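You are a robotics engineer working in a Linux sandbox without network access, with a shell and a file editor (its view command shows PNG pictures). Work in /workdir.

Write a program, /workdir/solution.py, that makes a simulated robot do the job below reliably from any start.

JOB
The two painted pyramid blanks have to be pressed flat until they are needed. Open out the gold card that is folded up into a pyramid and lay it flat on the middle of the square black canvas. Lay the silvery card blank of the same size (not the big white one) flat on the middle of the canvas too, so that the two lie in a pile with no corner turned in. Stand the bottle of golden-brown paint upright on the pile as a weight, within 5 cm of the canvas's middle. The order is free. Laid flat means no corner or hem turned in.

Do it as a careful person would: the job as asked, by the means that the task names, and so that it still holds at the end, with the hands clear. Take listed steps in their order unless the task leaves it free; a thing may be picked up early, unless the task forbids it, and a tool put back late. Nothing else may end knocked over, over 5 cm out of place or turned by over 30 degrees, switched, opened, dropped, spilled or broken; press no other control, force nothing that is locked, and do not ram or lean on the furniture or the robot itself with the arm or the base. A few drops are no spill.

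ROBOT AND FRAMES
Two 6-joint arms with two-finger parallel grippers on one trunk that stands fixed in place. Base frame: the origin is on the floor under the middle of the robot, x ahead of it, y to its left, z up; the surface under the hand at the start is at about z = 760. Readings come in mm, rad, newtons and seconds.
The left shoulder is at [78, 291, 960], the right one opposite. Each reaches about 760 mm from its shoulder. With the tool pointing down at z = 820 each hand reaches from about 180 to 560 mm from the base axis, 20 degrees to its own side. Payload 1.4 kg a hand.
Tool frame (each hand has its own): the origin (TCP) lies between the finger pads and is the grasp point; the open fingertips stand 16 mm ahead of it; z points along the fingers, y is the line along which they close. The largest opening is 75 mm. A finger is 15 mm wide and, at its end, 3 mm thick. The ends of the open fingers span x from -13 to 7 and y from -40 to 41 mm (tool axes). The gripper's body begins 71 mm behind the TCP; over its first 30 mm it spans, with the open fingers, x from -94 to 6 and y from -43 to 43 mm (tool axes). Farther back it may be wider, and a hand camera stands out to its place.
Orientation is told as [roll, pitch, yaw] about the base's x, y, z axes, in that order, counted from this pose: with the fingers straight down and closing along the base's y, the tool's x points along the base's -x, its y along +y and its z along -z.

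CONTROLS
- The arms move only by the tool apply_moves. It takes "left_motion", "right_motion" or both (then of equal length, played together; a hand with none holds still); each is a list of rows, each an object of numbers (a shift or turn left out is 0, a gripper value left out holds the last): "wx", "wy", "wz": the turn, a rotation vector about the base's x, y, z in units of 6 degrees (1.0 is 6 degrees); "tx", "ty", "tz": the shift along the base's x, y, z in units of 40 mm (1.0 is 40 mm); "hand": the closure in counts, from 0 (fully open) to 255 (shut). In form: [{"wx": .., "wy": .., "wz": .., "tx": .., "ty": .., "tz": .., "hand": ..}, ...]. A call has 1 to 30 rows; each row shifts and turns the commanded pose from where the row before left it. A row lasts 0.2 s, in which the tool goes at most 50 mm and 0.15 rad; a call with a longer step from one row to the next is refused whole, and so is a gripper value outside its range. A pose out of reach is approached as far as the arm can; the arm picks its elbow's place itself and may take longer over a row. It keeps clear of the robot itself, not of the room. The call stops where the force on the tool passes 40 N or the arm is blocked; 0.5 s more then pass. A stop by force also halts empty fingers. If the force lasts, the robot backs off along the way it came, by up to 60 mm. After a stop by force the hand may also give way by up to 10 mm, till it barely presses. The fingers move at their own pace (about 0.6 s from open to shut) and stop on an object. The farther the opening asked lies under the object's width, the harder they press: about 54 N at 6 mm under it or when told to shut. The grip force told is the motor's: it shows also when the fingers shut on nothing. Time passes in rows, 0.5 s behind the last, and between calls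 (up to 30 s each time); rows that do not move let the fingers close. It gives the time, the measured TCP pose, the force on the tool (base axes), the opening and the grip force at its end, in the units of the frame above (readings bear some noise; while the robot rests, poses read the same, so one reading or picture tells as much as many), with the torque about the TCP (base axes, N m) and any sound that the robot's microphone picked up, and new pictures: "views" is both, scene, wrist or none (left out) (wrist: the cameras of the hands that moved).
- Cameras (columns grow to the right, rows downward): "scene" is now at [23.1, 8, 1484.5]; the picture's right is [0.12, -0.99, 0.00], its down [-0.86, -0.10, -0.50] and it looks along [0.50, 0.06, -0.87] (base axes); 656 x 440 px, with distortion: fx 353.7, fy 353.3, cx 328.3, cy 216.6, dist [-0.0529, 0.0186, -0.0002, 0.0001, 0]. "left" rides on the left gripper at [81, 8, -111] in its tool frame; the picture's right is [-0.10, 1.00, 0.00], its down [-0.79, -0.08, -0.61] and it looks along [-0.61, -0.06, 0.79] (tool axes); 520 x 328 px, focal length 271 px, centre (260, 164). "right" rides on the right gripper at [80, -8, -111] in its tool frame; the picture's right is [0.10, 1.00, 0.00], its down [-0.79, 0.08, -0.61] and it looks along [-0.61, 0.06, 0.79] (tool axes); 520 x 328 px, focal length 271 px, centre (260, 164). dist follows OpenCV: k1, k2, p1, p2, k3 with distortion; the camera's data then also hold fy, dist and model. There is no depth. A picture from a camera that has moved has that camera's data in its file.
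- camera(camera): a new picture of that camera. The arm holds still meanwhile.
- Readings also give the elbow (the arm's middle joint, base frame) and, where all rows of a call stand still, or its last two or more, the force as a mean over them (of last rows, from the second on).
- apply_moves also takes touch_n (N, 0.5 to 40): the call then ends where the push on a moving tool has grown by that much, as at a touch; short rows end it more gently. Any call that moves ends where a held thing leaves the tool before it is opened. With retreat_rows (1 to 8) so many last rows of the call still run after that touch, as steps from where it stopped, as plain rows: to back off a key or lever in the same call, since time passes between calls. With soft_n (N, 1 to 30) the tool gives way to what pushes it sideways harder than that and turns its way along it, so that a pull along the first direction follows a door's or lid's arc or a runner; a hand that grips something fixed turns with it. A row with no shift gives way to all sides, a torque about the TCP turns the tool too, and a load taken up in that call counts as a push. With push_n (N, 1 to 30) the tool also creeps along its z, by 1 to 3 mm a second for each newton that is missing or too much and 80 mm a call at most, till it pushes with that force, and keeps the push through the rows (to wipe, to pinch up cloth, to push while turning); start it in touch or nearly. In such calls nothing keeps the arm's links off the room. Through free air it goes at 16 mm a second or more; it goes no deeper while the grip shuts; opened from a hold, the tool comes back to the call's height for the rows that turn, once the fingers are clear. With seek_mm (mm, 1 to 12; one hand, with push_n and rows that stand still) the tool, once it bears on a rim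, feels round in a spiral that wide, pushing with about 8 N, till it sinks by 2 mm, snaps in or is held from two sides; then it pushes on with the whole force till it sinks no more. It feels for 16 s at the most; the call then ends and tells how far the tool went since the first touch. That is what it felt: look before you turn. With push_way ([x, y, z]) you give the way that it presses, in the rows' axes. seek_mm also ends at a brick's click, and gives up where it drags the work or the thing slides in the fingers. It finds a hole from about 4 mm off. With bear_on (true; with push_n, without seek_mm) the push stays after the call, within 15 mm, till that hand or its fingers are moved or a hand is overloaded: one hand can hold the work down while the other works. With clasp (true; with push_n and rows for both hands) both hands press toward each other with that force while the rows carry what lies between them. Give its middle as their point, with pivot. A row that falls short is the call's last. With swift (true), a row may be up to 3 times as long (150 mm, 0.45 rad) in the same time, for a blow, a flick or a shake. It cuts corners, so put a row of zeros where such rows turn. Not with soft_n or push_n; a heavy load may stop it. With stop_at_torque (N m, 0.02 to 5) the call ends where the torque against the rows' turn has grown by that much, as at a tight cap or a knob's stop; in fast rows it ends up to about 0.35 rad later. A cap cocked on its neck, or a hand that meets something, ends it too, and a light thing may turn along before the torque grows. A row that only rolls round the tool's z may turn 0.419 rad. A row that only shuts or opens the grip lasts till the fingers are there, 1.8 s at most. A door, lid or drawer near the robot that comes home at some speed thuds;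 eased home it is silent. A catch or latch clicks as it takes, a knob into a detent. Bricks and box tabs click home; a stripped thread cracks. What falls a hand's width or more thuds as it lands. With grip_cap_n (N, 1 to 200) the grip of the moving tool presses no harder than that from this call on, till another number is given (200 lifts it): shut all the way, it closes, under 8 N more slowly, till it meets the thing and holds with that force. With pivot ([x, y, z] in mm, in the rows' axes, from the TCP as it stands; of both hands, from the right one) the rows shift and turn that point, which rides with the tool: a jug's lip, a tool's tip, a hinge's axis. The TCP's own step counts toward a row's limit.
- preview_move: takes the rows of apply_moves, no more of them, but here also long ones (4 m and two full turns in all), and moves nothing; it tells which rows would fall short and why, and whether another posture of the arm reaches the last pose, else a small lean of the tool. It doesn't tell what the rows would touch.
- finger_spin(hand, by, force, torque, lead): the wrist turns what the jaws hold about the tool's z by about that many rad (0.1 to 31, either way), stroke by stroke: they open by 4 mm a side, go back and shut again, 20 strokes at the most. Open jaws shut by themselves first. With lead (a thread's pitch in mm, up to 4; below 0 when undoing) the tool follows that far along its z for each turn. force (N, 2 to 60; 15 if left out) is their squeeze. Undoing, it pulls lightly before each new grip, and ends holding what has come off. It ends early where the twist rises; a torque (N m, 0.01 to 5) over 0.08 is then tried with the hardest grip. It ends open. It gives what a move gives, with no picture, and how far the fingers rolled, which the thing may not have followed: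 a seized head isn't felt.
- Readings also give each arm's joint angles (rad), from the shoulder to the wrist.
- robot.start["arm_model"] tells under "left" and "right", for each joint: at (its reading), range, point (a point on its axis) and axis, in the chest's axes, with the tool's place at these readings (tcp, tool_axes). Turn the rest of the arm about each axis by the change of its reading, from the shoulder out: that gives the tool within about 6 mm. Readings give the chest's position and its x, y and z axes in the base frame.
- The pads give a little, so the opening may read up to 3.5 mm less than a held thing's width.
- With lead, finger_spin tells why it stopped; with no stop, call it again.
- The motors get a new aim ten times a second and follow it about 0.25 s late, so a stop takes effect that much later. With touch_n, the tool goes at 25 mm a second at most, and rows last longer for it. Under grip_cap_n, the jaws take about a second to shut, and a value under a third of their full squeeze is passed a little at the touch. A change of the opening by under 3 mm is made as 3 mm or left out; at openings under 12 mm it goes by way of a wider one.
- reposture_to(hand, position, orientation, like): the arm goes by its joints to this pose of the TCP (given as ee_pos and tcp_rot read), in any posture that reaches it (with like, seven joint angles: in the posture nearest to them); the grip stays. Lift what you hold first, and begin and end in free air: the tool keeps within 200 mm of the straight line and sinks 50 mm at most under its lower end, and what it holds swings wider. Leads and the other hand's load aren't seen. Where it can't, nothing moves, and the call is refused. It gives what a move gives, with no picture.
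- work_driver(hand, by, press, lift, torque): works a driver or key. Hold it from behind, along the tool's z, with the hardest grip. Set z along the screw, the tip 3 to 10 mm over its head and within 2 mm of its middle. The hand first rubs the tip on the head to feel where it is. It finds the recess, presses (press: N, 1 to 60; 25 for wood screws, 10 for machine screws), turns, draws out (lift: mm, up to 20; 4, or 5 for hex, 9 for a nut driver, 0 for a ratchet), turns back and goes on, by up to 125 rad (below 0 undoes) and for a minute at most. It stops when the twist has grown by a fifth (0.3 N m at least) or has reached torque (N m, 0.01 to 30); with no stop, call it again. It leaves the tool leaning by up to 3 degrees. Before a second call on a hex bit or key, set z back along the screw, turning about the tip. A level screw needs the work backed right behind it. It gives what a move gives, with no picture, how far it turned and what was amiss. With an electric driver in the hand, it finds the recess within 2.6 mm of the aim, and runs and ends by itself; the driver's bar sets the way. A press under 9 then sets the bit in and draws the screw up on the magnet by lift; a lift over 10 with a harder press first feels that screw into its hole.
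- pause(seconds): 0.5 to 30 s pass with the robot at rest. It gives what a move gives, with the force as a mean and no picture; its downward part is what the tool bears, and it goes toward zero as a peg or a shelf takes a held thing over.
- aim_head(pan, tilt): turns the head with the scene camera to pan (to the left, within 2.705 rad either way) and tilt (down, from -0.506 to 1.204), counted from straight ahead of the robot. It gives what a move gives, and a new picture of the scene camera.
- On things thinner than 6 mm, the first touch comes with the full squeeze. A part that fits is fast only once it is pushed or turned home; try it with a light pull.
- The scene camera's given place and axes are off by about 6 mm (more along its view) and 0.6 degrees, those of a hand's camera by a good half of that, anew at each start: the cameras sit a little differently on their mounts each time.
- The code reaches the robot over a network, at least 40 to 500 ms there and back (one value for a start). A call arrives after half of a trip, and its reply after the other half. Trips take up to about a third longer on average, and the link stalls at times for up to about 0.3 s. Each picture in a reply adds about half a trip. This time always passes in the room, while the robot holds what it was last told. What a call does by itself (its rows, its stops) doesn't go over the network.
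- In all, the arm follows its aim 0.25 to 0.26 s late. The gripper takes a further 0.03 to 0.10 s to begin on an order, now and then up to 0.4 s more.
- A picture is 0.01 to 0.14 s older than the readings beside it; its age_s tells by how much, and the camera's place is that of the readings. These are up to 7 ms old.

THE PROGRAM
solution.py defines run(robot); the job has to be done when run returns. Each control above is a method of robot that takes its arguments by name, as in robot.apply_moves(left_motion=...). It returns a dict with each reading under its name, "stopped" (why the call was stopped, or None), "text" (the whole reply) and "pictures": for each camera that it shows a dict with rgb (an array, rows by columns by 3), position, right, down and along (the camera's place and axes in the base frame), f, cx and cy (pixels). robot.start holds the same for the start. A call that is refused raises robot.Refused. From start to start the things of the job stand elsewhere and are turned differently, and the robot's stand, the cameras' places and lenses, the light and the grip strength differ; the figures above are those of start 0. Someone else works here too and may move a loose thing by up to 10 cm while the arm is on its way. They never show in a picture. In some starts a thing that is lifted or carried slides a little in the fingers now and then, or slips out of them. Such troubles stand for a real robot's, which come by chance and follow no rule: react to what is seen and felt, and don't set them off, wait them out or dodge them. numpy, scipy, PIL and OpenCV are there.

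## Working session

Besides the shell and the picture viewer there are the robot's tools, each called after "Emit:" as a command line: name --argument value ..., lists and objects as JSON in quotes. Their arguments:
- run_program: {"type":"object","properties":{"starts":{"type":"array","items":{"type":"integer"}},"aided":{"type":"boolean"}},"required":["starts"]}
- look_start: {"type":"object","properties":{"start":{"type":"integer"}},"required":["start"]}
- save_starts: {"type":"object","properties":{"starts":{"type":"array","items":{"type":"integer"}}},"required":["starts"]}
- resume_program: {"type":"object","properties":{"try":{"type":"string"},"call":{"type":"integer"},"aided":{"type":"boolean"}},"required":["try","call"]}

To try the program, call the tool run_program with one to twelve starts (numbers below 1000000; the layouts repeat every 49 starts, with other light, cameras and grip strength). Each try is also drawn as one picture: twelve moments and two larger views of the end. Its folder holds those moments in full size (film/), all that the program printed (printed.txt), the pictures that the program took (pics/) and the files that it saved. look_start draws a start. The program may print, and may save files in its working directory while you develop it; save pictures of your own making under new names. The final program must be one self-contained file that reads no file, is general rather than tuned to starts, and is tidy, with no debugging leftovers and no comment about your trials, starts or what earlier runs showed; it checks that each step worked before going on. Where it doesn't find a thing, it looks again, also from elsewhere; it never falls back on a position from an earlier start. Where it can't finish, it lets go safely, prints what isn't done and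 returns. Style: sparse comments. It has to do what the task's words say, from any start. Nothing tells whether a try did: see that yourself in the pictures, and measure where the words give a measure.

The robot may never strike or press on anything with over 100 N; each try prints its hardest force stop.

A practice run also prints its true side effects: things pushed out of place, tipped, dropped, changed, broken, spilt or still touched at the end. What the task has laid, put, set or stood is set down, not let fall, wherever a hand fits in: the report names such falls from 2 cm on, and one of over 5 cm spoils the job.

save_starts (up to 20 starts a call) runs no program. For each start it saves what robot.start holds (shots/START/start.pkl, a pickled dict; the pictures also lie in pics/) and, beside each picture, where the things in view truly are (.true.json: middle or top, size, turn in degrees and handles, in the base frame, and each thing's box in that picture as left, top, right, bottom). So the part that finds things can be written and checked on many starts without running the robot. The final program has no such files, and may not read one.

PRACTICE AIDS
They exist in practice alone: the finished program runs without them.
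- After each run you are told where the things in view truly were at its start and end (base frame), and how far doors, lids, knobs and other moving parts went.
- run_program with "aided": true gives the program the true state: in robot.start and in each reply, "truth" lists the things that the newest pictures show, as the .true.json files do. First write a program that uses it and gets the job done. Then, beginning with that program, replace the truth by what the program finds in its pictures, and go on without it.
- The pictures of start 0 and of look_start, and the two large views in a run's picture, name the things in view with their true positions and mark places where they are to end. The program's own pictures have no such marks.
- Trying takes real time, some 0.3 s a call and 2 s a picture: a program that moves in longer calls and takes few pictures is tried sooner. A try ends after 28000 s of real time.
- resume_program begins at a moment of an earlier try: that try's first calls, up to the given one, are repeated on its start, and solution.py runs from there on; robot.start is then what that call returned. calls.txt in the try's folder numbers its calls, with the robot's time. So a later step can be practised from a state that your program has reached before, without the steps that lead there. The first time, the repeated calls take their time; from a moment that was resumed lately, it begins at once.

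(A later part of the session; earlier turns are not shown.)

```bash
cd /workdir && cat src/c_find.py src/d_plan.py
```

```text
from b_view import *

TABLE_Z = 760.0
CANVAS_Z = 776.0
CANVAS_HALF = 135.0
CARD_HALF = 108.0
APEX_OFFSET = 16.0
CREASE = CARD_HALF * np.sqrt(2)
PYRAMID_HEIGHT, OPEN_HEIGHT, FLAT_HEIGHT = 88.0, 62.0, 20.0
BOTTLE_RADIUS = 32.0
BOTTLE = ((32, 0, 32, 50), (32, 50, 29, 62), (29, 62, 19, 73), (18.5, 80, 18.5, 99))
CAP_Z = 91.0
STAND_FRONT, STAND_TOP = 170.0, 870.0
STAND = grid((0, STAND_FRONT), (-390, 390), [STAND_TOP])[[0, 1, 3, 2]]
TABLE_AREA = grid(np.arange(200, 900, 6.0), np.arange(-520, 520, 6.0))
MATCH = []  #dev


def spokes(poses, degrees, radius, z):
    """Points round each pose's (x, y) at the given angles."""
    turn = np.radians(degrees)
    x, y = poses[:, :1] + radius * np.cos(turn), poses[:, 1:2] + radius * np.sin(turn)
    return np.stack(np.broadcast_arrays(x, y, z), -1)


def blank_shape(poses, base):
    """A blank's three faces; a pose is x, y, the way to its notch and the height of its apex."""
    height = np.clip(poses[:, 3:], 0, PYRAMID_HEIGHT)
    radius = np.sqrt(CREASE ** 2 - height ** 2)
    spread = 2 * np.degrees(np.arcsin(CARD_HALF / radius))
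    corners = spokes(poses, poses[:, 2:3] + 180 + spread * [-1.5, -0.5, 0.5, 1.5], radius, base)
    apex = np.c_[poses[:, :2], base + height][:, None].repeat(3, 1)
    return np.stack([apex, corners[:, :3], corners[:, 1:]], 2)


def blank_outline(pose):
    faces = blank_shape(pose[None], 0.0)[0, ..., :2]
    return np.r_[faces[0, :2], faces[:, 2]]


def on_blank(pose, points):
    """How far inside a blank's outline the points lie; negative outside."""
    outline = np.float32(blank_outline(pose))
    depths = [cv2.pointPolygonTest(outline, point, True) for point in points[..., :2].reshape(-1, 2).tolist()]
    return np.reshape(depths, points.shape[:-1])


def canvas_shape(poses):
    rim = poses[:, 2:3] + [45, 135, 225, 315]
    return np.stack([spokes(poses, rim, CANVAS_HALF * np.sqrt(2), z) for z in (TABLE_Z, CANVAS_Z)], 1)


def bottle_shape(feet, axes, eye):
    """Outlines of the bottle's round parts (radius and height of foot and top) as the eye sees them."""
    way, origin = ((feet - eye)[:, None] @ axes)[:, 0], np.zeros((len(feet), 2))
    away, distance = np.degrees(np.arctan2(way[:, 1:2], way[:, :1])), np.hypot(way[:, :1], way[:, 1:2])
    faces, shares = [], np.linspace(-1, 1, 8)
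    for wide, low, narrow, high in BOTTLE:
        slope = (-(way[:, 2:] + low) * (wide - narrow) / (high - low) - wide) / distance
        edge = np.degrees(np.arccos(np.clip(slope, -0.7, 0.7)))
        far, near = away + edge * shares, away + 180 - (180 - edge) * shares
        top = spokes(origin, np.where(way[:, 2:] + high < 0, far, near), narrow, high)
        foot = spokes(origin, np.where(way[:, 2:] + low < 0, near, far), wide, low)
        faces.append(np.concatenate([top, foot[:, ::-1]], 1))
    return np.stack(faces, 1) @ axes.swapaxes(1, 2)[:, None] + feet[:, None, None]


def bottle_frames(poses, base):
    """The middle of a resting bottle's foot, and its axes; a pose is x, y and its lean about x and y."""
    axes = rot(np.radians(np.c_[poses[:, 2:], np.zeros(len(poses))]))
    rims = np.reshape(BOTTLE, (-1, 2))
    drop = np.c_[np.linalg.norm(axes[:, :2, 2], axis=1), -axes[:, 2, 2]] @ rims.T
    return np.c_[poses[:, :2], base + drop.max(1)], axes


def sides(faces):
    """Sides of convex pixel polygons, with their outward normals and lengths."""
    along = np.roll(faces, -1, 2) - faces
    length = np.linalg.norm(along, axis=-1, keepdims=True) + 1e-6
    normal = along[..., ::-1] * np.float32([1, -1]) / length
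    return along, normal * np.sign((normal * faces * length).sum((2, 3), keepdims=True)), length


def covered(pixels, faces):
    normal = sides(faces)[1]
    offset = (normal * faces).sum(-1).reshape(len(faces), -1, 1)
    depth = normal.reshape(len(faces), -1, 2) @ pixels.swapaxes(1, 2) - offset
    return (depth.reshape(*faces.shape[:3], -1) < 0).all(2).any(1)


def outline_match(view, image, faces, gap, hidden=None):
    """How clearly some layer of the image is lighter inside the shapes' outlines than outside, from -1 to 1."""
    faces = np.float32(view.project(faces))
    along, normal, length = (part[:, :, :, None] for part in sides(faces))
    count = max(2, int((16 if gap > 2 else 32) / faces.shape[2]))
    points = faces[:, :, :, None] + along * np.float32(np.arange(count) + 0.5)[:, None] / count
    inner, outer = ((points + way * gap * normal).reshape(len(faces), -1, 2) for way in (-1, 1))
    weight = length.repeat(count, 3).reshape(len(faces), -1) * ~covered(outer, faces)
    whole = weight.sum(1)
    weight = weight * (abs(outer / view.centre - 1).max(-1) < 0.98)
    if hidden is not None:
        weight = weight * (1 - np.maximum(sample(hidden, outer), sample(hidden, inner)))
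    step = np.tanh(np.atleast_3d(sample(image, inner) - sample(image, outer)).max(-1))
    return ((step * weight).sum(1) + 0.3 * (whole - weight.sum(1))) / whole


def best_fit(match, poses, jitter, least=-np.inf, gaps=(6, 5, 4, 3, 2.5, 2, 1.5, 1.5)):
    """Refines the most promising poses; gives the best, or None if it matches too little."""
    random = np.random.default_rng(0)
    for i, gap in enumerate(gaps):
        scores = np.concatenate([match(part, gap) for part in np.array_split(poses, len(poses) // 1000 + 1)])
        order = np.argsort(-scores)
        kept = poses[order[:max(10, 200 >> i)]]
        trials = kept.repeat(1000 // len(kept), 0)
        poses = np.r_[kept, trials + random.normal(size=trials.shape) * jitter * 0.68 ** i]
    MATCH.append(scores.max())  #dev
    return kept[0] if scores.max() > least else None


def scatter(view, likely, z, near, reach, count, *ranges):
    """Random poses whose middles show where the picture is likely, within reach of near if that is given."""
    spots = TABLE_AREA if near is None else near[:2] + grid(*[np.arange(-reach, reach, 4.0)] * 2)
    good = sample(np.float32(likely), view.project(np.c_[spots, np.full(len(spots), z)])) > 0.5
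    spots = spots[good] if good.any() else spots
    random = np.random.default_rng(1)
    return np.column_stack([spots[random.integers(len(spots), size=count)]]
                           + [random.uniform(low, high, count) for low, high in ranges])


def find_canvas(view, last=None):
    """The canvas's x, y and turn, or None."""
    red, green = view.channel(RED), view.channel(GREEN)
    black = -np.clip(np.maximum((red - 80) / 30, (red - green - 15) / 20), 0, 2.5)
    hidden = np.maximum(view.mask(STAND), (green > 110) & (green > 0.8 * red))

    def match(poses, gap):
        moved = 0 if last is None else np.linalg.norm(poses[:, :2] - last[:2], axis=1)
        return outline_match(view, black, canvas_shape(poses), gap, hidden) - np.minimum(moved / 1500, 0.05)

    poses = scatter(view, cv2.dilate(black, np.ones((91, 91))) > -0.5, CANVAS_Z, None, 0, 30000, (0, 90))
    return best_fit(match, np.r_[poses, around(last, (8, 8, 3))], (6, 6, 3), 0.42)


def around(pose, spread, count=3000):
    """Random poses near one that is known, if any is."""
    if pose is None:
        return np.empty((0, len(spread)))
    return np.random.default_rng(5).normal(pose, spread, (count, len(spread)))


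def find_gold(view, base, hidden, last=None):
    """The gold blank's pose, or None."""
    gold = np.minimum(view.channel(GREEN - BLUE, 1.0), np.maximum(view.channel(GREEN - 0.6 * RED, 1.0), 0)) / 18
    image = gold + np.clip((view.channel(GREEN) - 110) / 120, 0, 0.4)

    def match(poses, gap):
        closed_again = last is not None and last[3] < OPEN_HEIGHT and poses[:, 3] > OPEN_HEIGHT
        return outline_match(view, image, blank_shape(poses, base), gap, hidden) - 0.15 * closed_again

    poses = scatter(view, cv2.dilate(gold, np.ones((9, 9))) > 0.5, base + 40, None, 0, 30000, (0, 360), (0, 100))
    pose = best_fit(match, np.r_[poses, around(last, (20, 20, 8, 25))], (6, 6, 4, 6), 0.4)
    return pose if pose is None else np.r_[pose[:3], np.clip(pose[3], 0, PYRAMID_HEIGHT)]


def seam_darkness(view, pose, az, base):
    """How much darker than both its sides the pyramid's ridge towards az is."""
    shares = np.linspace(0.5, 0.9, 12)[:, None, None]
    ridge = at_height(pose, base + pose[3]) + shares * (125 * heading(az) - pose[3] * UP)
    light = sample(view.channel(GREEN), view.project(ridge + np.linspace(-21, 21, 15)[:, None] * heading(az + 90)))
    return np.median(np.minimum(light[:, :4].max(1), light[:, -4:].max(1)) - light[:, 4:-4].min(1))


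def find_silver(view, base, hidden, gold, last=None):
    """The silver blank's pose, or None; where its notch is covered, it is taken to point as it last did."""
    light, hidden = view.channel(GREEN) / 50, np.maximum(hidden, view.mask(blank_shape(gold[None], base)))

    def match(poses, gap):
        score = outline_match(view, light, blank_shape(poses, base), gap, hidden)
        if last is not None:
            score += np.interp(np.linalg.norm(poses[:, :2] - last[:2], axis=1), (15, 200), (0.1, 0.04))
            score -= np.interp(abs(wrap(poses[:, 2] - last[2])), (30, 70), (0, 0.06))
        return score

    poses = scatter(view, view.channel(GREEN - 0.6 * RED) > 0, base, gold, 170, 35000, (0, 360), (0, 0))
    return best_fit(match, np.r_[poses, around(last, (15, 15, 6, 0))], (6, 6, 3, 0), 0.45)


def bottleness(view):
    """The bottle is darker than the cards and dishes, and less red than the table."""
    red, green = view.channel(RED), view.channel(GREEN)
    return np.dstack([-red / 50, np.minimum((green + 8) / (red + 8), 0.75) / 0.3])


def bottle_match(view, base):
    """A measure of how well poses fit the bottle with a black cap and golden-brown paint."""
    image, colours = bottleness(view), cv2.GaussianBlur(view.rgb, (0, 0), 1.2)

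    def match(poses, gap):
        feet, axes = bottle_frames(poses, base)
        cap, paint = (sample(colours, view.project(feet + z * axes[..., 2] + up * UP)) for z, up in ((92, 6), (48, 0)))
        flaws = np.clip(cap[:, 0] / 60 - 1, 0, 1) + np.clip(4 * paint[:, 2] / (paint[:, 1] + 5) - 2.8, 0, 1)
        return outline_match(view, image, bottle_shape(feet, axes, view.origin), gap) - flaws / 2

    return match


def find_bottle(view, base, near=None):
    """The upright bottle's pose, or None."""
    poses = scatter(view, view.channel(RED) < 80, base + 92, near, 40, 15000, (0, 0), (0, 0))
    return best_fit(bottle_match(view, base), poses, (4, 4, 0, 0), 0.55, (4, 3, 2.5, 2, 1.5, 1.5))


def find_fallen_bottle(view, near):
    """The pose of the bottle where it lies on the table, level or with its cap down, or None."""
    red, green, blue = map(view.channel, (RED, GREEN, BLUE))
    brown = (green > 0.45 * red) & (green < 0.9 * red) & (blue < 0.75 * green)
    x, y, way, lean = scatter(view, brown, TABLE_Z + 33, near, 420, 40000, (0, 2 * np.pi), (86, 108)).T
    poses = np.c_[x - 35 * np.sin(way), y + 35 * np.cos(way), lean * np.cos(way), lean * np.sin(way)]
    match = bottle_match(view, TABLE_Z)

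    def lying(poses, gap):
        return match(poses, gap) - np.maximum(abs(np.hypot(*poses[:, 2:].T) - 98) - 8, 0) / 50

    return best_fit(lying, poses, (5, 5, 5, 5), 0.58, (4, 4, 3, 3, 2.5, 2, 1.5, 1.5))


def moved(faces, pivot, moves):
    """The faces under each move: a shift, and a turn in degrees about the pivot."""
    turned = (faces - pivot).reshape(-1, 3) @ rot(np.radians(moves[:, 3:])).swapaxes(1, 2)
    return (turned + pivot + moves[:, None, :3]).reshape(-1, *faces.shape)


def cards_shift(view, faces, pivot, fingers):
    """How far a point of the cards shows from where it is expected in a hand's picture, or None."""
    image, hidden, spread = view.channel(GREEN) / 50, view.mask(fingers), np.array([20, 20, 10, 3, 3, 4])

    def match(moves, gap):
        score = outline_match(view, image, moved(faces, pivot, moves), gap, hidden)
        return score - 0.05 * ((moves / spread) ** 2).mean(1)

    move = best_fit(match, around(0, spread, 15000), (6, 6, 5, 2, 2, 2), 0.33, (14, 11, 8, 6, 5, 4, 3, 2.5, 2))
    return None if move is None else move[:3]


def cap_shift(view, cap, axes, doubt):
    """How far the bottle's cap shows from where it is expected in a hand's picture, or None."""
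    black, paint = -np.log(view.channel(RED) + 15) / 0.7, bottleness(view)
    faces = bottle_shape(cap[None] - CAP_Z * axes[:, 2], axes[None], view.origin)[0]
    upright = axes[2, 2] > 0.5
    spread, share = np.array([doubt, doubt, doubt if upright else 2.5, 3, 3, 3]), upright / 2

    def match(moves, gap):
        bottle = moved(faces, cap, moves)
        by_cap, by_all = outline_match(view, black, bottle[:, -1:], gap), outline_match(view, paint, bottle, gap)
        return share * by_cap + (1 - share) * by_all - 0.02 * ((moves / spread) ** 2).mean(1)

    move = best_fit(match, around(0, spread, 6000), (4, 4, 4, 2, 2, 2), 0.39 + share / 8, (10, 7, 5, 4, 3, 2, 1.5, 1.5))
    return None if move is None else move[:3]


class Scene:
    """What a picture of the head's camera shows; a thing that is not found is None."""

    def __init__(self, picture, last=None, refuted=None):
        self.view = view = View(picture)
        self.canvas = find_canvas(view, last and last.canvas)
        self.gold = self.silver = self.bottle = None
        if self.canvas is None:
            return
        self.middle, self.base = at_height(self.canvas, CANVAS_Z), TABLE_Z + 3
        self.place_bottle(refuted)
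        hidden = view.mask(STAND, *self.bottle_faces, margin=2)
        self.gold = find_gold(view, self.base, hidden, last and last.gold)
        if self.gold is not None and self.surface(self.gold) > TABLE_Z:
            self.base = CANVAS_Z + 3
            self.gold = find_gold(view, self.base, hidden, self.gold)
        if self.gold is not None:
            self.silver = find_silver(view, self.base, hidden, self.gold, last and last.silver)
        if self.silver is not None and self.gold[3] > PYRAMID_HEIGHT - 3:
            self.gold[2] = self.seam(last)

    def place_bottle(self, refuted):
        """Finds the bottle's foot and axes; it lies on its side if it only seems to stand at the refuted place."""
        view, base, self.bottle_faces = self.view, TABLE_Z, []
        pose = find_bottle(view, base)
        self.fallen = pose is None or (refuted is not None and flat_distance(pose, refuted) < 12)
        if self.fallen:
            pose = find_fallen_bottle(view, self.middle)
        elif self.surface(pose) > TABLE_Z:
            base, pose = CANVAS_Z + 2, find_bottle(view, CANVAS_Z + 2, pose)
        if pose is not None:
            feet, axes = bottle_frames(pose[None], base)
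            self.bottle, self.bottle_axes, self.bottle_faces = feet[0], axes[0], bottle_shape(feet, axes, view.origin)

    def cap(self):
        return self.bottle + CAP_Z * self.bottle_axes[:, 2]

    def seam(self, last):
        """The way to the open ridge of the closed pyramid, whose outline does not tell it."""
        ridges = self.gold[2] + np.array([0, 120, 240])
        if last is not None:
            return min(ridges, key=lambda az: abs(wrap(az - self.silver[2] - last.gold[2] + last.silver[2])))
        darkness = [seam_darkness(self.view, self.gold, az, self.base) for az in ridges]
        facing = azimuth(self.view.origin[:2] - self.gold[:2])
        return ridges[np.argmax(darkness - abs(wrap(ridges - facing)) / 8)]

    def miss(self, blank):
        """The way from a blank's middle, which lies between its apex and its centre of area, to the canvas's."""
        return at_height(self.middle - at_height(blank, 0) + APEX_OFFSET * heading(blank[2]), 0)

    def pile(self):
        return blank_shape(np.array([self.gold, self.silver]), self.base).reshape(6, 3, 3)

    def missing(self):
        things = {"canvas": self.canvas, "gold card": self.gold, "silver card": self.silver, "bottle": self.bottle}
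        return [name for name, pose in things.items() if pose is None]

    def on_canvas(self, points):
        """How far inside the canvas's rim the points lie; negative outside."""
        local = (points[..., :2] - self.canvas[:2]) @ rot_z(self.canvas[2])[:2, :2]
        return CANVAS_HALF - abs(local).max(-1)

    def surface(self, point):
        return CANVAS_Z if self.on_canvas(point) > 0 else TABLE_Z

    def on_silver(self, x, y):
        """A point of the silver blank, with x towards its notch."""
        point = at_height(self.silver, 0) + rot_z(self.silver[2]) @ [x, y, 0]
        return at_height(point, self.surface(point) + 1)

    def on_gold(self, az, radius):
        """A point of the gold blank; az counts from its notch."""
        height = self.gold[3] * max(1 - radius / CARD_HALF, 0)
        return at_height(self.gold, self.base + height) + radius * heading(self.gold[2] + az)

    @cached_property
    def free_map(self):
        view = self.view
        busy = np.zeros(view.rgb.shape[:2], np.uint8)
        for weights in (GREEN, RED / 2):
            busy |= cv2.morphologyEx(view.channel(weights, 1.0), cv2.MORPH_GRADIENT, np.ones((3, 3))) > 22
        busy = busy * (1 - view.mask(canvas_shape(self.canvas[None]), self.bottle_faces, self.pile(), margin=5))
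        spots = grid(np.arange(0, 1100, 5.0), np.arange(-800, 800, 5.0), [TABLE_Z]).reshape(220, 320, 3)
        taken = (sample(busy, view.project(spots)) > 0.5) & (spots[..., 0] > 250)
        return 5 * cv2.distanceTransform(np.uint8(~taken), cv2.DIST_L2, 5)

    def free_space(self, points):
        """Distance over the table to the nearest thing that is no part of the job."""
        return sample(self.free_map, (points[..., 1::-1] + [800, 0]) / 5)
from c_find import *

HAND_BALLS = np.array([[0, 0, 0], [-15, 0, -35], [-44, 0, -86], [-44, 0, -130], [88, 0, -120], [35, 0, -115],
                       [-44, 0, -166]], float)
HAND_RADII = np.array([14, 28, 62, 40, 26, 20, 42, 46], float)
BOTTLE_BALLS = np.array([[0, 0, 30, 36], [0, 0, 78, 26]], float)
CLUTTER_TOP = TABLE_Z + 100
CARRY_TILT = 55.0
CARRY_Z = TABLE_Z + 42
CROSSING_LIFT = 22.0
BITE = 20.0
RIM_STEP = 21.7
Stance = namedtuple("Stance", "spot R places dislike")
COST, LEGS = [], []  #dev


def hand_balls(arm, p, R):
    """Middles of balls that enclose the hand, its camera and the motor that stands out from the wrist."""
    balls = p[..., None, :] + HAND_BALLS @ R.swapaxes(-1, -2)
    wrist = balls[..., -1, :]
    out = np.cross(R[..., 2], np.cross(UP, wrist - arm.points[0]))
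    motor = wrist + 75 * out / np.linalg.norm(out, axis=-1, keepdims=True)
    return np.concatenate([balls, motor[..., None, :]], -2)


def beside_or_above(aside, balls, top):
    return (np.hypot(np.maximum(aside, 0), np.maximum(balls[..., 2] - top, 0)) - HAND_RADII).min(-1)


def hand_gaps(scene, balls):
    """A hand's distances from the robot's stand, the bottle and the other things."""
    to_bottle = np.linalg.norm(balls[..., :2] - scene.bottle[:2], axis=-1) - BOTTLE_RADIUS
    return (beside_or_above(balls[..., 0] - STAND_FRONT, balls, STAND_TOP),
            beside_or_above(to_bottle, balls, scene.bottle[2] + 100),
            beside_or_above(scene.free_space(balls), balls, CLUTTER_TOP))


def shortfall(gaps, wanted):
    return np.maximum(wanted - gaps, 0)


def hand_obstacle(arm, p, R):
    """Balls (x, y, z, radius) round a hand at one or several places."""
    balls = hand_balls(arm, p, R).reshape(-1, 3)
    return np.c_[balls, np.resize(HAND_RADII, len(balls))]


def bottle_obstacle(feet):
    return (np.insert(feet.reshape(-1, 1, 3), 3, 0, 2) + BOTTLE_BALLS).reshape(-1, 4)


def best_apart(spots, merits):
    """Indices of a few of the best spots that lie well apart."""
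    chosen = []
    for index in np.argsort(-merits):
        if merits[index] > merits.max() - 40 and all(flat_distance(spots[index], spots[i]) > 22 for i in chosen):
            chosen.append(index)
    return chosen[:6]


def choose_stance(scene, arm, stances, *obstacles):
    """The clearest and best liked of the stances in which the hand reaches all its places."""
    others = np.concatenate(obstacles)

    def cost(stance):
        balls = hand_balls(arm, stance.places, stance.R)
        stand, _, clutter = (gaps.min() for gaps in hand_gaps(scene, balls))
        apart = (np.linalg.norm(balls[:, :, None] - others[:, :3], axis=-1) - others[:, 3]).min((0, 2)) - HAND_RADII
        crowding = shortfall(stand, 35) ** 2 / 5 + shortfall(clutter, 10) / 2 + (shortfall(apart, 40) ** 2).sum() / 20
        return stance.dislike + crowding

    for stance in sorted(stances, key=cost):
        q = arm.solve(stance.places[0], stance.R)
        paths = (arm.line(place, q=q) for place in stance.places)
        if q is not None and all(path and arm.leeway(path[-1]) > 0.18 for path in paths):
            COST[:] = [cost(stance), stance.dislike]  #dev
            return stance
    raise Trouble("a place is out of reach")


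def unit(degrees):
    """A direction on the table as a complex number."""
    return np.exp(1j * np.radians(degrees))


def to_points(plane, z=0.0):
    return np.stack(np.broadcast_arrays(plane.real, plane.imag, z), -1)


def to_plane(points):
    return points[..., 0] + 1j * points[..., 1]


def rim_points(corners):
    """Evenly spaced points round an outline whose corners run anticlockwise."""
    edges = zip(corners, np.roll(corners, -1))
    return np.concatenate([np.linspace(a, b, round(abs(b - a) / RIM_STEP), endpoint=False) for a, b in edges])


def snag(rim, depth, lowness):
    """How badly a card's low edges butt against what they enter, by plan, moment and point of its rim.

    An edge rides up onto a thing only if it comes aslant, with its raised end first.
    """
    normal = -1j * (np.roll(rim, -1, -1) - np.roll(rim, 1, -1))[:, 1:]
    leading = (np.diff(rim, axis=1) * np.conj(normal)).real > 0
    leading = leading | np.roll(leading, 1, -1) | np.roll(leading, -1, -1)
    crossings = sum((depth[:, 1:] > doubt) & (depth[:, :-1] <= doubt) for doubt in (0, -12))
    slant = (np.maximum(np.roll(depth, 1, -1), np.roll(depth, -1, -1)) - depth)[:, 1:] / RIM_STEP
    return 200 * (crossings * leading * lowness * shortfall(slant, 0.5) ** 4).sum((1, 2))


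def first_leg(scene, way):
    """The next stretch to slide the gold blank; it makes a detour where its edges would catch on the straight way."""
    rim = rim_points(to_plane(blank_outline(scene.gold)))
    lowness = np.interp(abs(rim - to_plane(scene.gold)), (70, 105), (0, 1))
    goal, bends = to_plane(way), to_plane(way[:2] / 2 + grid(*[np.arange(-120, 121, 15.0)] * 2))
    bends = np.r_[goal, bends[abs(bends) > 30]][:, None]
    shares = np.linspace(0, 1, 13)
    rims = rim + np.c_[bends * shares, bends + (goal - bends) * shares[1:]][..., None]
    depths = on_blank(scene.silver, to_points(rims)), scene.on_canvas(to_points(rims))
    cost = sum(snag(rims, depth, lowness) for depth in depths) + (abs(bends) + abs(goal - bends))[:, 0] / 4
    cost[1:] += 15
    LEGS[:] = cost[0] - abs(goal) / 4, cost.min() - abs(goal) / 4  #dev
    return capped(to_points(bends[cost.argmin(), 0]), 90)


class Carry:
    """A way to draw the silver blank onto the canvas by a corner, with no low edge running against its side."""

    SHARES = np.linspace(0, 1, 31)
    BLEND = np.maximum(1 - abs(5 * SHARES - np.arange(6)[:, None]), 0)
    # The blank's rim from the held corner, with its crease along the real axis.
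    RIM = rim_points(np.array([0, 2, 1 + 1j, 2 + 2j, 2j]) * CARD_HALF * unit(-45))

    def __init__(self, scene, arm, corner, crease, az):
        self.scene, self.arm, self.shoulder = scene, arm, complex(*arm.points[0][:2])
        self.start = complex(*(corner + CREASE * heading(crease))[:2])
        self.crease, self.az = crease, az
        foot = rim_points(to_plane(blank_shape(scene.gold[None], 0.0)[0, :, 1]))
        rider = CREASE + (foot - to_plane(scene.silver)) * unit(-crease)
        self.outline = np.r_[self.RIM, rider[::5]]
        # The blank hangs low away from the hand, and the pyramid's foot where it juts into the blank's notch.
        self.rims = ((self.RIM, np.interp(abs(self.RIM), (55, 105), (0, 1))),
                     (rider, np.interp(abs(rider - 2 * CARD_HALF * unit(-45)), (100, 160), (1, 0))))
        plan = max(map(self.search, range(5)), key=lambda plan: self.merit(plan[None])[0])
        corners, turns = self.course(plan[None])
        self.turns = turns[0]
        self.grips = to_points(corners[0] + BITE * unit(az + self.turns), CARRY_Z)
        self.grips[:, 2] += CROSSING_LIFT * self.lifts(corners[0], self.turns)
        self.bottle_gap = self.gaps(corners, turns)[1].min()
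        balls, cards = self.sweep(corners, turns)
        self.swept = np.r_[balls.reshape(-1, 3), to_points(cards[..., ::4]).reshape(-1, 3)]
        self.merit(plan[None])  #dev

    def search(self, seed):
        """A good plan: the blank's turn at five stages, and its middle's offsets from the straight way at four."""
        random = np.random.default_rng(seed)
        final = random.uniform(30, 135, (1000, 1)) - self.crease
        turns = final * np.linspace(0.2, 1, 5) ** random.uniform(0.5, 4, (1000, 1))
        turns[:, :4] += random.normal(size=(1000, 1)) * [15, 20, 20, 10]
        offsets = (random.normal(size=(1000, 2, 1)) * [35, 50, 50, 35]).reshape(1000, 8)
        plans = np.c_[turns, offsets]
        for _ in range(30):
            kept = plans[np.argsort(-self.merit(plans))[:30]]
            mixes = random.normal(size=(220, 30)) / np.sqrt(30)
            plans = np.r_[kept, kept[random.integers(8, size=220)] + mixes @ (kept - kept.mean(0))
                          + random.normal(size=(220, 13))]
        return kept[0]

    def course(self, plans):
        """The held corner's places and the blank's turns along each plan."""
        turns = plans[:, :5] @ self.BLEND[1:]
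        goals = complex(*self.scene.canvas[:2]) + APEX_OFFSET * unit(self.crease - 45 + turns[:, -1:])
        offsets = (plans[:, 5:9] + 1j * plans[:, 9:]) @ self.BLEND[1:5]
        return self.start + self.SHARES * (goals - self.start) + offsets - CREASE * unit(self.crease + turns), turns

    def lifts(self, corners, turns):
        """From 0 to 1: the corner is held high only while the edges beside it cross the canvas's rim.

        Held high for longer, it tilts the pyramid, whose back foot then drags on that rim.
        """
        edges = self.RIM[(abs(self.RIM) > 30) & (abs(np.angle(self.RIM)) > 0.78)]
        depth = self.scene.on_canvas(to_points(corners[:, None] + unit(self.crease + turns)[:, None] * edges))
        depth = np.maximum.accumulate(depth)
        near = (abs(edges) < 115) & (depth[-1] > 0)
        crossed = min(self.SHARES[(depth[:, near] > 0).all(1).argmax()], 0.8)
        rising = np.interp(depth.max(1), (-42, -20), (0, 1))
        return np.minimum(rising, np.interp(self.SHARES - crossed, (0.02, 0.12), (1, 0)))

    def sweep(self, corners, turns):
        """Where the hand passes, with its coming and going, and where the cards' rims do."""
        picks = np.r_[0, 0:31:3, 30]
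        along = np.r_[-25, np.full(11, BITE), BITE - 45]
        az = self.az + turns[:, picks]
        p = to_points(corners[:, picks] + along * unit(az), CARRY_Z - 10)
        R = rot_z(az.ravel()).reshape(*az.shape, 3, 3) @ tool(0, CARRY_TILT, 90)
        ways = unit(self.crease + turns[:, ::2, None])
        return hand_balls(self.arm, p, R), corners[:, ::2, None] + ways * self.outline

    def gaps(self, corners, turns):
        """Distances from the stand, from the bottle, of the hand from other things and of the cards from them."""
        balls, cards = self.sweep(corners, turns)
        stand, bottle, clutter = (gaps.min(1) for gaps in hand_gaps(self.scene, balls))
        brushed = abs(cards - complex(*self.scene.bottle[:2])).min((1, 2)) - BOTTLE_RADIUS
        return stand, np.minimum(bottle, brushed), clutter, self.scene.free_space(to_points(cards)).min(2)

    def merit(self, plans):
        corners, turns = self.course(plans)
        ways = unit(self.crease + turns)[..., None]
        rims = [(corners[..., None] + ways * rim, lowness) for rim, lowness in self.rims]
        snags = [snag(rim, self.scene.on_canvas(to_points(rim)), lowness) for rim, lowness in rims]
        # The wrist's joints limit how far the fingers can point aside of the arm.
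        reach = abs(corners - self.shoulder)
        aside = wrap(self.az + turns - np.degrees(np.angle(corners - self.shoulder)))
        strain = (shortfall(aside, np.interp(reach, (220, 300, 350), (32, 10, -20)))
                  + shortfall(np.interp(reach, (220, 300, 450, 620, 710), (125, 95, 70, 36, 5)), aside)).max(1)
        way = abs(np.diff(rims[0][0][..., ::8], axis=1)).mean(2).sum(1) / 20 + abs(np.diff(turns)).sum(1) / 15
        askew = abs(wrap(self.crease + turns[:, -1] - 35 - self.scene.canvas[2], 90)) / 10
        stand, bottle, clutter, beside = self.gaps(corners, turns)
        crowding = (2 * shortfall(stand, 15) + np.minimum(shortfall(bottle, 35) / 2, 8) + shortfall(clutter, 10) / 10
                    + (shortfall(beside, 30) ** 2).mean(1) / 3)
        self.report = dict(snag=(round(float(snags[0][0]), 1), round(float(snags[1][0]), 1)), strain=round(strain[0]), stand=round(stand[0]), clutter=round(clutter[0]), beside=round(beside[0].min()))  #dev
        return -(sum(snags) + 3 * strain + way + askew + crowding)
```

```bash
cd /workdir && cat src/a_motion.py src/b_view.py src/z_dev.py; sed -n 294,303p src/e_job.py
```

```text
"""Presses the two pyramid blanks flat on the canvas, under the paint bottle.

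The gold pyramid stands on the silver blank, so both are drawn onto the canvas together by the silver one's corner.
There the pyramid is pressed open, the cards are slid to the middle, and the bottle is stood on them.
Each step is chosen from a new look at the table. Lengths are in mm; angles are in degrees, except those of joints.
"""
from collections import namedtuple
from functools import cached_property
from itertools import cycle, product

import cv2
import numpy as np
from scipy.optimize import least_squares  #dev
from scipy.spatial.transform import Rotation

UP = np.array([0.0, 0.0, 1.0])
TOOL_DOWN = np.diag([-1.0, 1.0, -1.0])
JOINTS = [0, 1, 3, 4, 5, 6]
FRICTION_LAG = np.array([4, 15, 8, 6, 6, 5]) / 1000
SHUT = 255


class Trouble(Exception):
    """A step cannot be done."""


def rot(vector):
    return Rotation.from_rotvec(vector).as_matrix()


def rotvec(matrix):
    return Rotation.from_matrix(matrix).as_rotvec()


def rot_z(degrees):
    return rot(np.multiply.outer(np.radians(degrees), UP))


def heading(degrees):
    return rot_z(degrees)[:, 0]


def azimuth(vector):
    return np.degrees(np.arctan2(vector[1], vector[0]))


def wrap(degrees, period=360.0):
    return (degrees + period / 2) % period - period / 2


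def at_height(point, z):
    return np.array([point[0], point[1], z], float)


def flat_distance(a, b):
    return float(np.hypot(a[0] - b[0], a[1] - b[1]))


def capped(vector, length):
    return vector * length / max(np.linalg.norm(vector), length)


def tool(az, tilt, roll=0.0):
    """Fingers leaning by tilt towards az; roll +90 puts the camera on their left."""
    return rot_z(az) @ rot([0, -np.radians(tilt), 0]) @ TOOL_DOWN @ rot_z(roll)


def between(first, final, count):
    """Orientations evenly spread from one to another."""
    return rot(np.linspace(0, 1, count)[:, None] * rotvec(final @ first.T)) @ first


def counts(opening):
    return int(round(SHUT * (1 - opening / 75)))


class Arm:
    """One arm's kinematics, and the pose that it was last told."""

    def __init__(self, start, side):
        model = start["arm_model"][side]
        origin, axes = np.array(start["chest position"]), np.array(start["chest axes"])
        self.side = side
        self.zero = np.array(model["at"])[JOINTS]
        self.limits = np.array(model["range"])[JOINTS]
        self.points = np.array(model["point"])[JOINTS] @ axes + origin
        self.axes = np.array(model["axis"])[JOINTS] @ axes
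        self.axes /= np.linalg.norm(self.axes, axis=1)[:, None]
        self.tcp = np.array(model["tcp"]) @ axes + origin
        self.frame = Rotation.from_matrix((np.array(model["tool_axes"]) @ axes).T).as_matrix()
        self.sync(start)

    def chain(self, q):
        turns = rot(self.axes * (np.asarray(q) - self.zero)[:, None])
        R, shift, points, axes = np.eye(3), np.zeros(3), [], []
        for point, axis, turn in zip(self.points, self.axes, turns):
            points.append(R @ point + shift)
            axes.append(R @ axis)
            shift = shift + R @ (point - turn @ point)
            R = R @ turn
        return R @ self.tcp + shift, R @ self.frame, np.array(points), np.array(axes)

    def pose(self, q=None):
        return self.chain(self.q if q is None else q)[:2]

    def track(self, p, R, q, margin=0.04):
        """Joint angles for the pose, found from q on, and what they miss it by."""
        for _ in range(40):
            now, frame, points, axes = self.chain(q)
            error = np.r_[p - now, 200 * rotvec(R @ frame.T)]
            if np.linalg.norm(error) < 0.1:
                break
            jac = np.r_[np.cross(axes, now - points).T, 200 * axes.T]
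            step = np.linalg.solve(jac.T @ jac + 50 * np.eye(6), jac.T @ error)
            step *= min(1, 0.5 / max(abs(step).max(), 1e-9))
            before, q = q, np.clip(q + step, self.limits[:, 0] + margin, self.limits[:, 1] - margin)
            if abs(q - before).max() < 1e-4:
                break
        return q, np.linalg.norm(error)

    def solve(self, p, R):
        """Joint angles for the pose, or None."""
        swing = -np.radians(self.bearing(p - 150 * R[:, 2]))
        for roll in (0.0, 1.5, -1.5):
            q, miss = self.track(p, R, np.array([swing, 0.6, 1.5, 0.5, 1.57, roll]))
            if miss < 1:
                return q
        return None

    def leeway(self, q):
        return min((q - self.limits[:, 0]).min(), (self.limits[:, 1] - q).min())

    def bearing(self, point):
        return azimuth(point - self.points[0])

    def points_over(self, point, z):
        """Points over this one at a height of at least z, each nearer to the shoulder."""
        return [at_height(point - back * heading(self.bearing(point)), max(point[2], z)) for back in (0, 25, 50)]

    def measured(self, reply):
        angles = Rotation.from_euler("xyz", reply[self.side + "_tcp_rot"])
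        return np.array(reply[self.side + "_ee_pos"]), angles.as_matrix() @ TOOL_DOWN

    def sync(self, reply):
        self.told = self.measured(reply)
        self.q = self.track(*self.told, np.array(reply[self.side + "_joint angles"])[JOINTS], 0)[0]
        self.lead = np.zeros(6)

    def line(self, p, R=None, step=30.0, q=None):
        """Joint angles along a straight move, or None where it leaves the reach."""
        q = self.q if q is None else q
        p0, R0 = self.pose(q)
        turn = np.zeros(3) if R is None else rotvec(R @ R0.T)
        count = int(max(np.linalg.norm(p - p0) / step, np.linalg.norm(turn) / min(0.1, step / 200))) + 1
        path = []
        for share in np.arange(1, count + 1) / count:
            q, miss = self.track(p0 + share * (p - p0), rot(share * turn) @ R0, q)
            if miss > 2:
                return None
            path.append(q)
        return path

    def swing(self, goal, q=None):
        """Joint angles along a move by the joints."""
        q = self.q if q is None else q
        fine = [q + s * (goal - q) for s in np.linspace(0, 1, 13)]
        poses = [self.pose(each) for each in fine]
        rows = max(max(np.linalg.norm(b[0] - a[0]) / 36, np.linalg.norm(rotvec(b[1] @ a[1].T)) / 0.11)
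                   for a, b in zip(poses, poses[1:]))
        count = int(12 * rows) + 1
        return [q + (i + 1) / count * (goal - q) for i in range(count)]

    def row(self, q, gain):
        """The next row, leading each joint by the lag that its friction causes."""
        self.lead = np.clip(self.lead + gain * (q - self.q), -FRICTION_LAG, FRICTION_LAG)
        self.q = q
        p, R = self.pose(q + self.lead)
        shift, turn = capped(p - self.told[0], 49), capped(rotvec(R @ self.told[1].T), 0.147)
        self.told = self.told[0] + shift, rot(turn) @ self.told[1]
        values = np.r_[shift / 40, np.degrees(turn) / 6]
        return dict(zip(("tx", "ty", "tz", "wx", "wy", "wz"), map(float, values)))


class Body:
    """Plays joint paths on the robot and keeps its latest reply."""

    def __init__(self, robot):
        self.robot, self.reply = robot, robot.start
        self.left, self.right = Arm(robot.start, "left"), Arm(robot.start, "right")

    def play(self, paths, hand=None, rest=0, views=None, gain=4, **options):
        """True if the paths were played to their ends."""
        if any(path is None for path in paths.values()):
            raise Trouble("a pose is out of reach")
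        length = max(map(len, paths.values())) + rest
        for first in range(0, length, 30):
            call = dict(options)
            for arm, path in paths.items():
                rows = [arm.row(path[min(i, len(path) - 1)], gain) for i in range(first, min(first + 30, length))]
                if hand is not None:
                    rows[0]["hand"] = hand
                call[arm.side + "_motion"] = rows
            if views and first + 30 >= length:
                call["views"] = views
            try:
                self.reply = self.robot.apply_moves(**call)
                stopped = self.reply["stopped"] or "out of reach" in self.reply["text"]
            except self.robot.Refused:
                stopped = True
            if stopped:
                self.left.sync(self.reply)
                self.right.sync(self.reply)
                return False
        return True

    def slide(self, arm, p, R=None, step=30.0, **options):
        return self.play({arm: arm.line(p, R, step)}, **options)

    def shift(self, arm, by, step=30.0, **options):
        return self.slide(arm, arm.pose()[0] + by, None, step, **options)

    def settle(self, arm, p):
        """Nudges the hand till it reads at p, without the lead for friction, which overshoots in small moves."""
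        for _ in range(8):
            miss = p - arm.measured(self.reply)[0]
            if np.linalg.norm(miss) < 2.5 or not self.shift(arm, capped(miss, 8), gain=0):
                break

    def grip(self, arm, hand, rest=3, **options):
        return self.play({arm: [arm.q]}, hand, rest, **options)

    def opening(self, arm):
        return self.reply[arm.side + "_opening"]
from a_motion import *


class View:
    """A picture with its camera."""

    def __init__(self, picture, shift=(0, 0, 0)):
        self.rgb = picture["rgb"].astype(np.float32)
        self.origin = np.array(picture["position"], float) + shift
        self.axes = np.array([picture["right"], picture["down"], picture["along"]], float)
        self.focal = np.array([picture["f"], picture.get("fy", picture["f"])])
        self.centre = np.array([picture["cx"], picture["cy"]]) - 0.5
        self.k1, self.k2 = picture.get("dist", (0, 0))[:2]

    def bulge(self, xy):
        r2 = np.minimum((xy ** 2).sum(-1, keepdims=True), 2)
        return 1 + r2 * (self.k1 + r2 * self.k2)

    def project(self, points):
        local = (points - self.origin) @ self.axes.T
        xy = local[..., :2] / np.maximum(local[..., 2:], 1)
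        return xy * self.bulge(xy) * self.focal + self.centre

    def ray(self, pixels):
        seen = xy = (np.asarray(pixels, float) - self.centre) / self.focal
        for _ in range(5):
            xy = seen / self.bulge(xy)
        return xy @ self.axes[:2] + self.axes[2]

    def hit(self, pixels, z):
        ray = self.ray(pixels)
        return self.origin + ray * (z - self.origin[2]) / ray[..., 2:]

    def mask(self, *shapes, margin=1):
        """1 where the convex faces of the shapes show, else 0."""
        mask = np.zeros(self.rgb.shape[:2], np.float32)
        for faces in shapes:
            for face in np.int32(self.project(faces).round()).reshape(-1, faces.shape[-2], 2):
                cv2.fillConvexPoly(mask, face, 1)
        return cv2.dilate(mask, np.ones((2 * margin + 1,) * 2))

    def channel(self, weights, blur=0.7):
        return cv2.GaussianBlur(self.rgb @ np.float32(weights), (0, 0), blur)


RED, GREEN, BLUE = np.eye(3)


def sample(image, pixels):
    flat = np.float32(pixels).reshape(-1, 2)
    padded = np.resize(flat, (-(-len(flat) // 1024), 1024, 2))
    values = cv2.remap(image, padded, None, cv2.INTER_LINEAR, borderMode=cv2.BORDER_REPLICATE)
    return values.reshape(-1, *image.shape[2:])[:len(flat)].reshape(pixels.shape[:-1] + image.shape[2:])


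def grid(*axes):
    return np.stack(np.meshgrid(*axes, indexing="ij"), -1).reshape(-1, len(axes))


def find_corner(view, corner, diagonal):
    """Pixel of a light card's square corner near where it is expected, or None."""
    light = view.channel(GREEN)
    pixel = view.project(corner)
    edges = [view.project(corner + 50 * heading(diagonal + turn)) - pixel for turn in (45, -45)]
    angles = [np.arctan2(e[1], e[0]) for e in edges]
    inward = np.sign(np.sin(angles[1] - angles[0]))
    steps = np.linspace(4, 44, 11)[:, None]
    for reach, pitch, gap, fan in ((75, 2.5, 2.5, 13), (3, 0.5, 1.2, 41)):
        spots = pixel + grid(*[np.arange(-reach, reach + pitch, pitch)] * 2)
        scores = []
        for angle, side in zip(angles, (inward, -inward)):
            turned = angle + np.linspace(-0.3, 0.3, fan)
            along = np.stack([np.cos(turned), np.sin(turned)], -1)[:, None]
            across = side * gap * along[..., ::-1] * [-1, 1]
            points = spots[:, None, None] + steps * along
            step = sample(light, points + across) - sample(light, points - across)
            scores.append(np.tanh(step / 70).mean(-1).max(-1))
        best = np.argmax(scores[0] + scores[1])
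        pixel = spots[best]
    return pixel if min(scores[0][best], scores[1][best]) > 0.2 else None


def find_fingertip(view, tip, knuckle):
    """Pixel of the dark fingertip near where it is expected, or None."""
    red = view.channel(RED)
    (u, v), root = np.round(view.project(tip)).astype(int), np.round(view.project(knuckle)).astype(int)
    left, top = u - 40, v - 22
    window = red[top:root[1] + 10, left:u + 30]
    dark, ground = np.percentile(window[-20:], 15), np.percentile(window[:10], 20)
    if ground < dark + 50:
        return None
    _, labels = cv2.connectedComponents(np.uint8(window < 0.6 * dark + 0.4 * ground))
    finger = np.bincount(labels[-20:].ravel(), minlength=2)[1:].argmax() + 1
    rows, columns = np.nonzero(labels == finger)
    if len(rows) < 100:
        return None
    pixel = np.array([left + columns[rows <= rows.min() + 3].mean(), top + rows.min()])
    return pixel if np.linalg.norm(pixel - (u, v)) < 20 else None
import pickle, copy, time
np.set_printoptions(suppress=True, linewidth=200)
REC, TRUTH, LOG = [], {}, open('log.txt', 'w')
def TRACE(*w):
    print(*w, file=LOG, flush=True)
    if VERBOSE: print(*w)
def _truth():
    T, o = TRUTH, ''
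    try:
        c = np.array(T['black canvas panel']['centre'][:2]); o += f"can {c} "
        for k, n in (('sil', 'top silver blank'), ('gold', 'folded gold pyramid')):
            t = T[n]; C = np.array(t['own_corners'], float)
            m = least_squares(lambda a: np.linalg.norm(C - a, axis=1) - 152.7, np.r_[C.mean(0)[:2], t['top_z'] + 1]).x
            o += f"{k} {(m[:2] - c).round()} c{np.linalg.norm(np.array(t['centre'][:2]) - c):.0f} az {azimuth(C[0] + C[1] - C[2] - C[3]):.0f} top {t['top_z'] - 760:.0f} open {t['lies_open']} "
        w = T.get('big white pyramid blank'); o += f"w {np.array(w['centre'][:2])} " if w else ''
        b = T['gold paint bottle']; o += f"bot {np.array(b['centre'][:2]) - c} z {b['foot_top_z'][0] - 760} tilt {b['tilt']}"
    except KeyError: pass
    return o.replace('. ', ' ').replace('.]', ']')
class Spy:
    def __init__(s, robot): s.robot, s.start, s.Refused, s.n = robot, robot.start, robot.Refused, 0
    def __getattr__(s, name):
        def call(**k):
            r = getattr(s.robot, name)(**k); s.n += 1
            LAST.update(r)
            for t in r.get('truth') or []: TRUTH[t['name']] = t
            if r.get('stopped') or 'out of reach' in r['text']: TRACE('  STOP call', s.n, r.get('stopped'), [l[:200] for l in r['text'].split(chr(10)) if 'out of reach' in l])
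            if r.get('pictures') and name != 'aim_head':
                import sys
                f = sys._getframe(1); names = []
                while f: names.append(f.f_code.co_name); f = f.f_back
                tag = next(n for n in names if n not in ('play', 'slide', 'shift', 'grip', 'travel', 'look', 'picture'))
                P = {c: {a: (cv2.imencode('.png', v)[1] if a == 'rgb' else v) for a, v in p.items()} for c, p in r['pictures'].items()}
                REC.append((tag, P, copy.deepcopy(TRUTH), {a: v for a, v in LAST.items() if a not in ('pictures', 'truth', 'text')}))
                pickle.dump(REC, open('rec.pkl', 'wb'))
            SPY[0] = s.n
            return r
        return call
def PEEK(job):
    if not TRUTH: return ''
    job.robot.camera(camera='scene'); b = TRUTH.get('gold paint bottle')
    if not b: return ''
    return f"z {b['foot_top_z'][0] - 760} tilt {b['tilt']} at {np.array(b['centre'][:2]) - TRUTH.get('black canvas panel', {'centre': [0, 0]})['centre'][:2]}"
SPY, LAST = [0], {}
_look, _run = Job.look, run
def look(self):
    MATCH.clear(); s = _look(self); c = s.canvas if s.canvas is not None else np.zeros(3)
    f = lambda p: None if p is None else np.r_[p[:2] - c[:2], p[2:]].round().astype(int).tolist()
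    TRACE(f'[{SPY[0]}] LOOK can', c.round(), 'sil', f(s.silver), 'gold', f(s.gold), 'bot', f(s.bottle), np.round(MATCH, 2))
    if TRUTH: TRACE('    TRUE', _truth())
    return s
Job.look = look
_print = print
def run(robot):
    global print
    def print(*w, **k):
        if not k and not VERBOSE: _print(*w, file=LOG, flush=True)
        _print(*w, **k)
    for t in robot.start.get('truth') or []: TRUTH[t['name']] = t
    _run(Spy(robot))
VERBOSE = False
CUT = None
            for rank, (tilt, turn, roll) in enumerate(leans):
                R = tool(arm.bearing(spot) + side * turn, tilt, side * roll)
                places = np.array([spot + 60 * UP, low, low + way]) - 16 * R[:, 2]
                failures = sum(np.vdot(R, failed) > 2.97 for failed in self.failed_leans)
                dislike = merits.max() - merits[index] + 10 * rank / len(leans) + 25 * failures
                stances.append(Stance(spot, R, places, dislike))
        return choose_stance(scene, arm, stances, bottle_obstacle(scene.bottle), self.other_hand(arm), *obstacles)

    def finger_on(self, scene, arm, stance, press):
        """Presses the shut fingers down on the cards, after a look at them from near by."""
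```

```bash
cd /workdir && ls tools; cat tools/ed.py; cat tools/mont.py; cat runs/070_start234/pics/062_scene.json; cut -c1-100 runs/070_start235/calls.txt | sed -n 1,70p | awk '{printf "%s:%s:%s ", $1,$2,$4}'
```

```text
balls.py
bots.py
brief.py
calib.py
crops.py
ed.py
exp.py
last.py
layouts.py
logs.sh
mont.py
pieces.py
rec.py
tcap.py
tfind.py
tover.py
tpile.py
tplan.py
tpnp.py
treach.py
tscene.py
tslip.py
tslip2.py
def ed(f,*pairs):
    f='/workdir/src/'+f;s=open(f).read()
    for a,b in zip(pairs[::2],pairs[1::2]):
        assert s.count(a)==1,(s.count(a),a)
        s=s.replace(a,b)
    open(f,'w').write(s)
def cut(f,start,end,new):
    f='/workdir/src/'+f;s=open(f).read();i=s.index(start);j=s.index(end,i+1) if end else len(s)
    open(f,'w').write(s[:i]+new+s[j:])
import sys, cv2, numpy as np
def mont(files, out, cols=3, scale=1.0, labels=None):
    ims=[]
    for i,f in enumerate(files):
        im=cv2.imread(f) if isinstance(f,str) else f
        im=cv2.resize(im,None,fx=scale,fy=scale,interpolation=cv2.INTER_CUBIC if scale>1 else cv2.INTER_AREA)
        lab=labels[i] if labels else (f[-30:] if isinstance(f,str) else str(i))
        cv2.putText(im,lab,(3,14),0,0.45,(0,0,0),3);cv2.putText(im,lab,(3,14),0,0.45,(0,255,255),1)
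        ims.append(im)
    h=max(i.shape[0] for i in ims);w=max(i.shape[1] for i in ims)
    rows=(len(ims)+cols-1)//cols
    M=np.zeros((rows*h,cols*w,3),np.uint8)
    for i,im in enumerate(ims):
        M[i//cols*h:i//cols*h+im.shape[0],i%cols*w:i%cols*w+im.shape[1]]=im
    cv2.imwrite(out,M)
if __name__=='__main__':
    mont(sys.argv[4:],sys.argv[1],int(sys.argv[2]),float(sys.argv[3]))
{"position": [30.0, -0.1, 1491.6], "right": [-0.0007, -1.0, 0.0], "down": [-0.8138, 0.0005, -0.5812], "along": [0.5812, -0.0004, -0.8138], "f": 266.7, "cx": 328.3, "cy": 216.6, "fy": 266.4, "dist": [-0.0529, 0.0186, -0.0002, 0.0001, 0], "model": "radial", "age_s": 0.128}1:3.7:apply_moves 2:5.1:aim_head 3:5.7:camera 4:24.7:apply_moves 5:25.8:apply_moves 6:26.9:apply_moves 7:27.9:apply_moves 8:29.0:apply_moves 9:30.1:apply_moves 10:31.3:apply_moves 11:37.8:apply_moves 12:39.9:apply_moves 13:41.0:apply_moves 14:42.0:apply_moves 15:43.3:apply_moves 16:44.6:apply_moves 17:46.0:apply_moves 18:47.7:apply_moves 19:49.2:apply_moves 20:50.4:apply_moves 21:51.5:apply_moves 22:52.5:apply_moves 23:53.8:apply_moves 24:55.3:apply_moves 25:57.0:apply_moves 26:58.3:apply_moves 27:59.4:apply_moves 28:60.5:apply_moves 29:61.5:apply_moves 30:62.6:apply_moves 31:64.0:apply_moves 32:65.5:apply_moves 33:66.9:apply_moves 34:68.4:apply_moves 35:69.7:apply_moves 36:70.9:apply_moves 37:72.2:apply_moves 38:73.5:apply_moves 39:75.9:apply_moves 40:77.8:apply_moves 41:79.0:apply_moves 42:85.7:apply_moves 43:86.1:camera 44:88.5:apply_moves 45:95.4:apply_moves 46:100.5:apply_moves 47:100.8:camera 48:106.1:apply_moves 49:108.0:apply_moves 50:113.7:apply_moves 51:115.0:aim_head 52:115.6:camera 53:119.1:apply_moves 54:120.6:aim_head 55:121.2:camera 56:124.5:apply_moves 57:126.2:aim_head 58:126.8:camera 59:130.2:apply_moves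 60:131.7:aim_head 61:132.2:camera 62:135.8:apply_moves 63:137.3:aim_head 64:137.8:camera 65:141.2:apply_moves 66:142.9:aim_head 67:143.4:camera 68:147.2:apply_moves 69:148.7:aim_head 70:149.2:camera 
```

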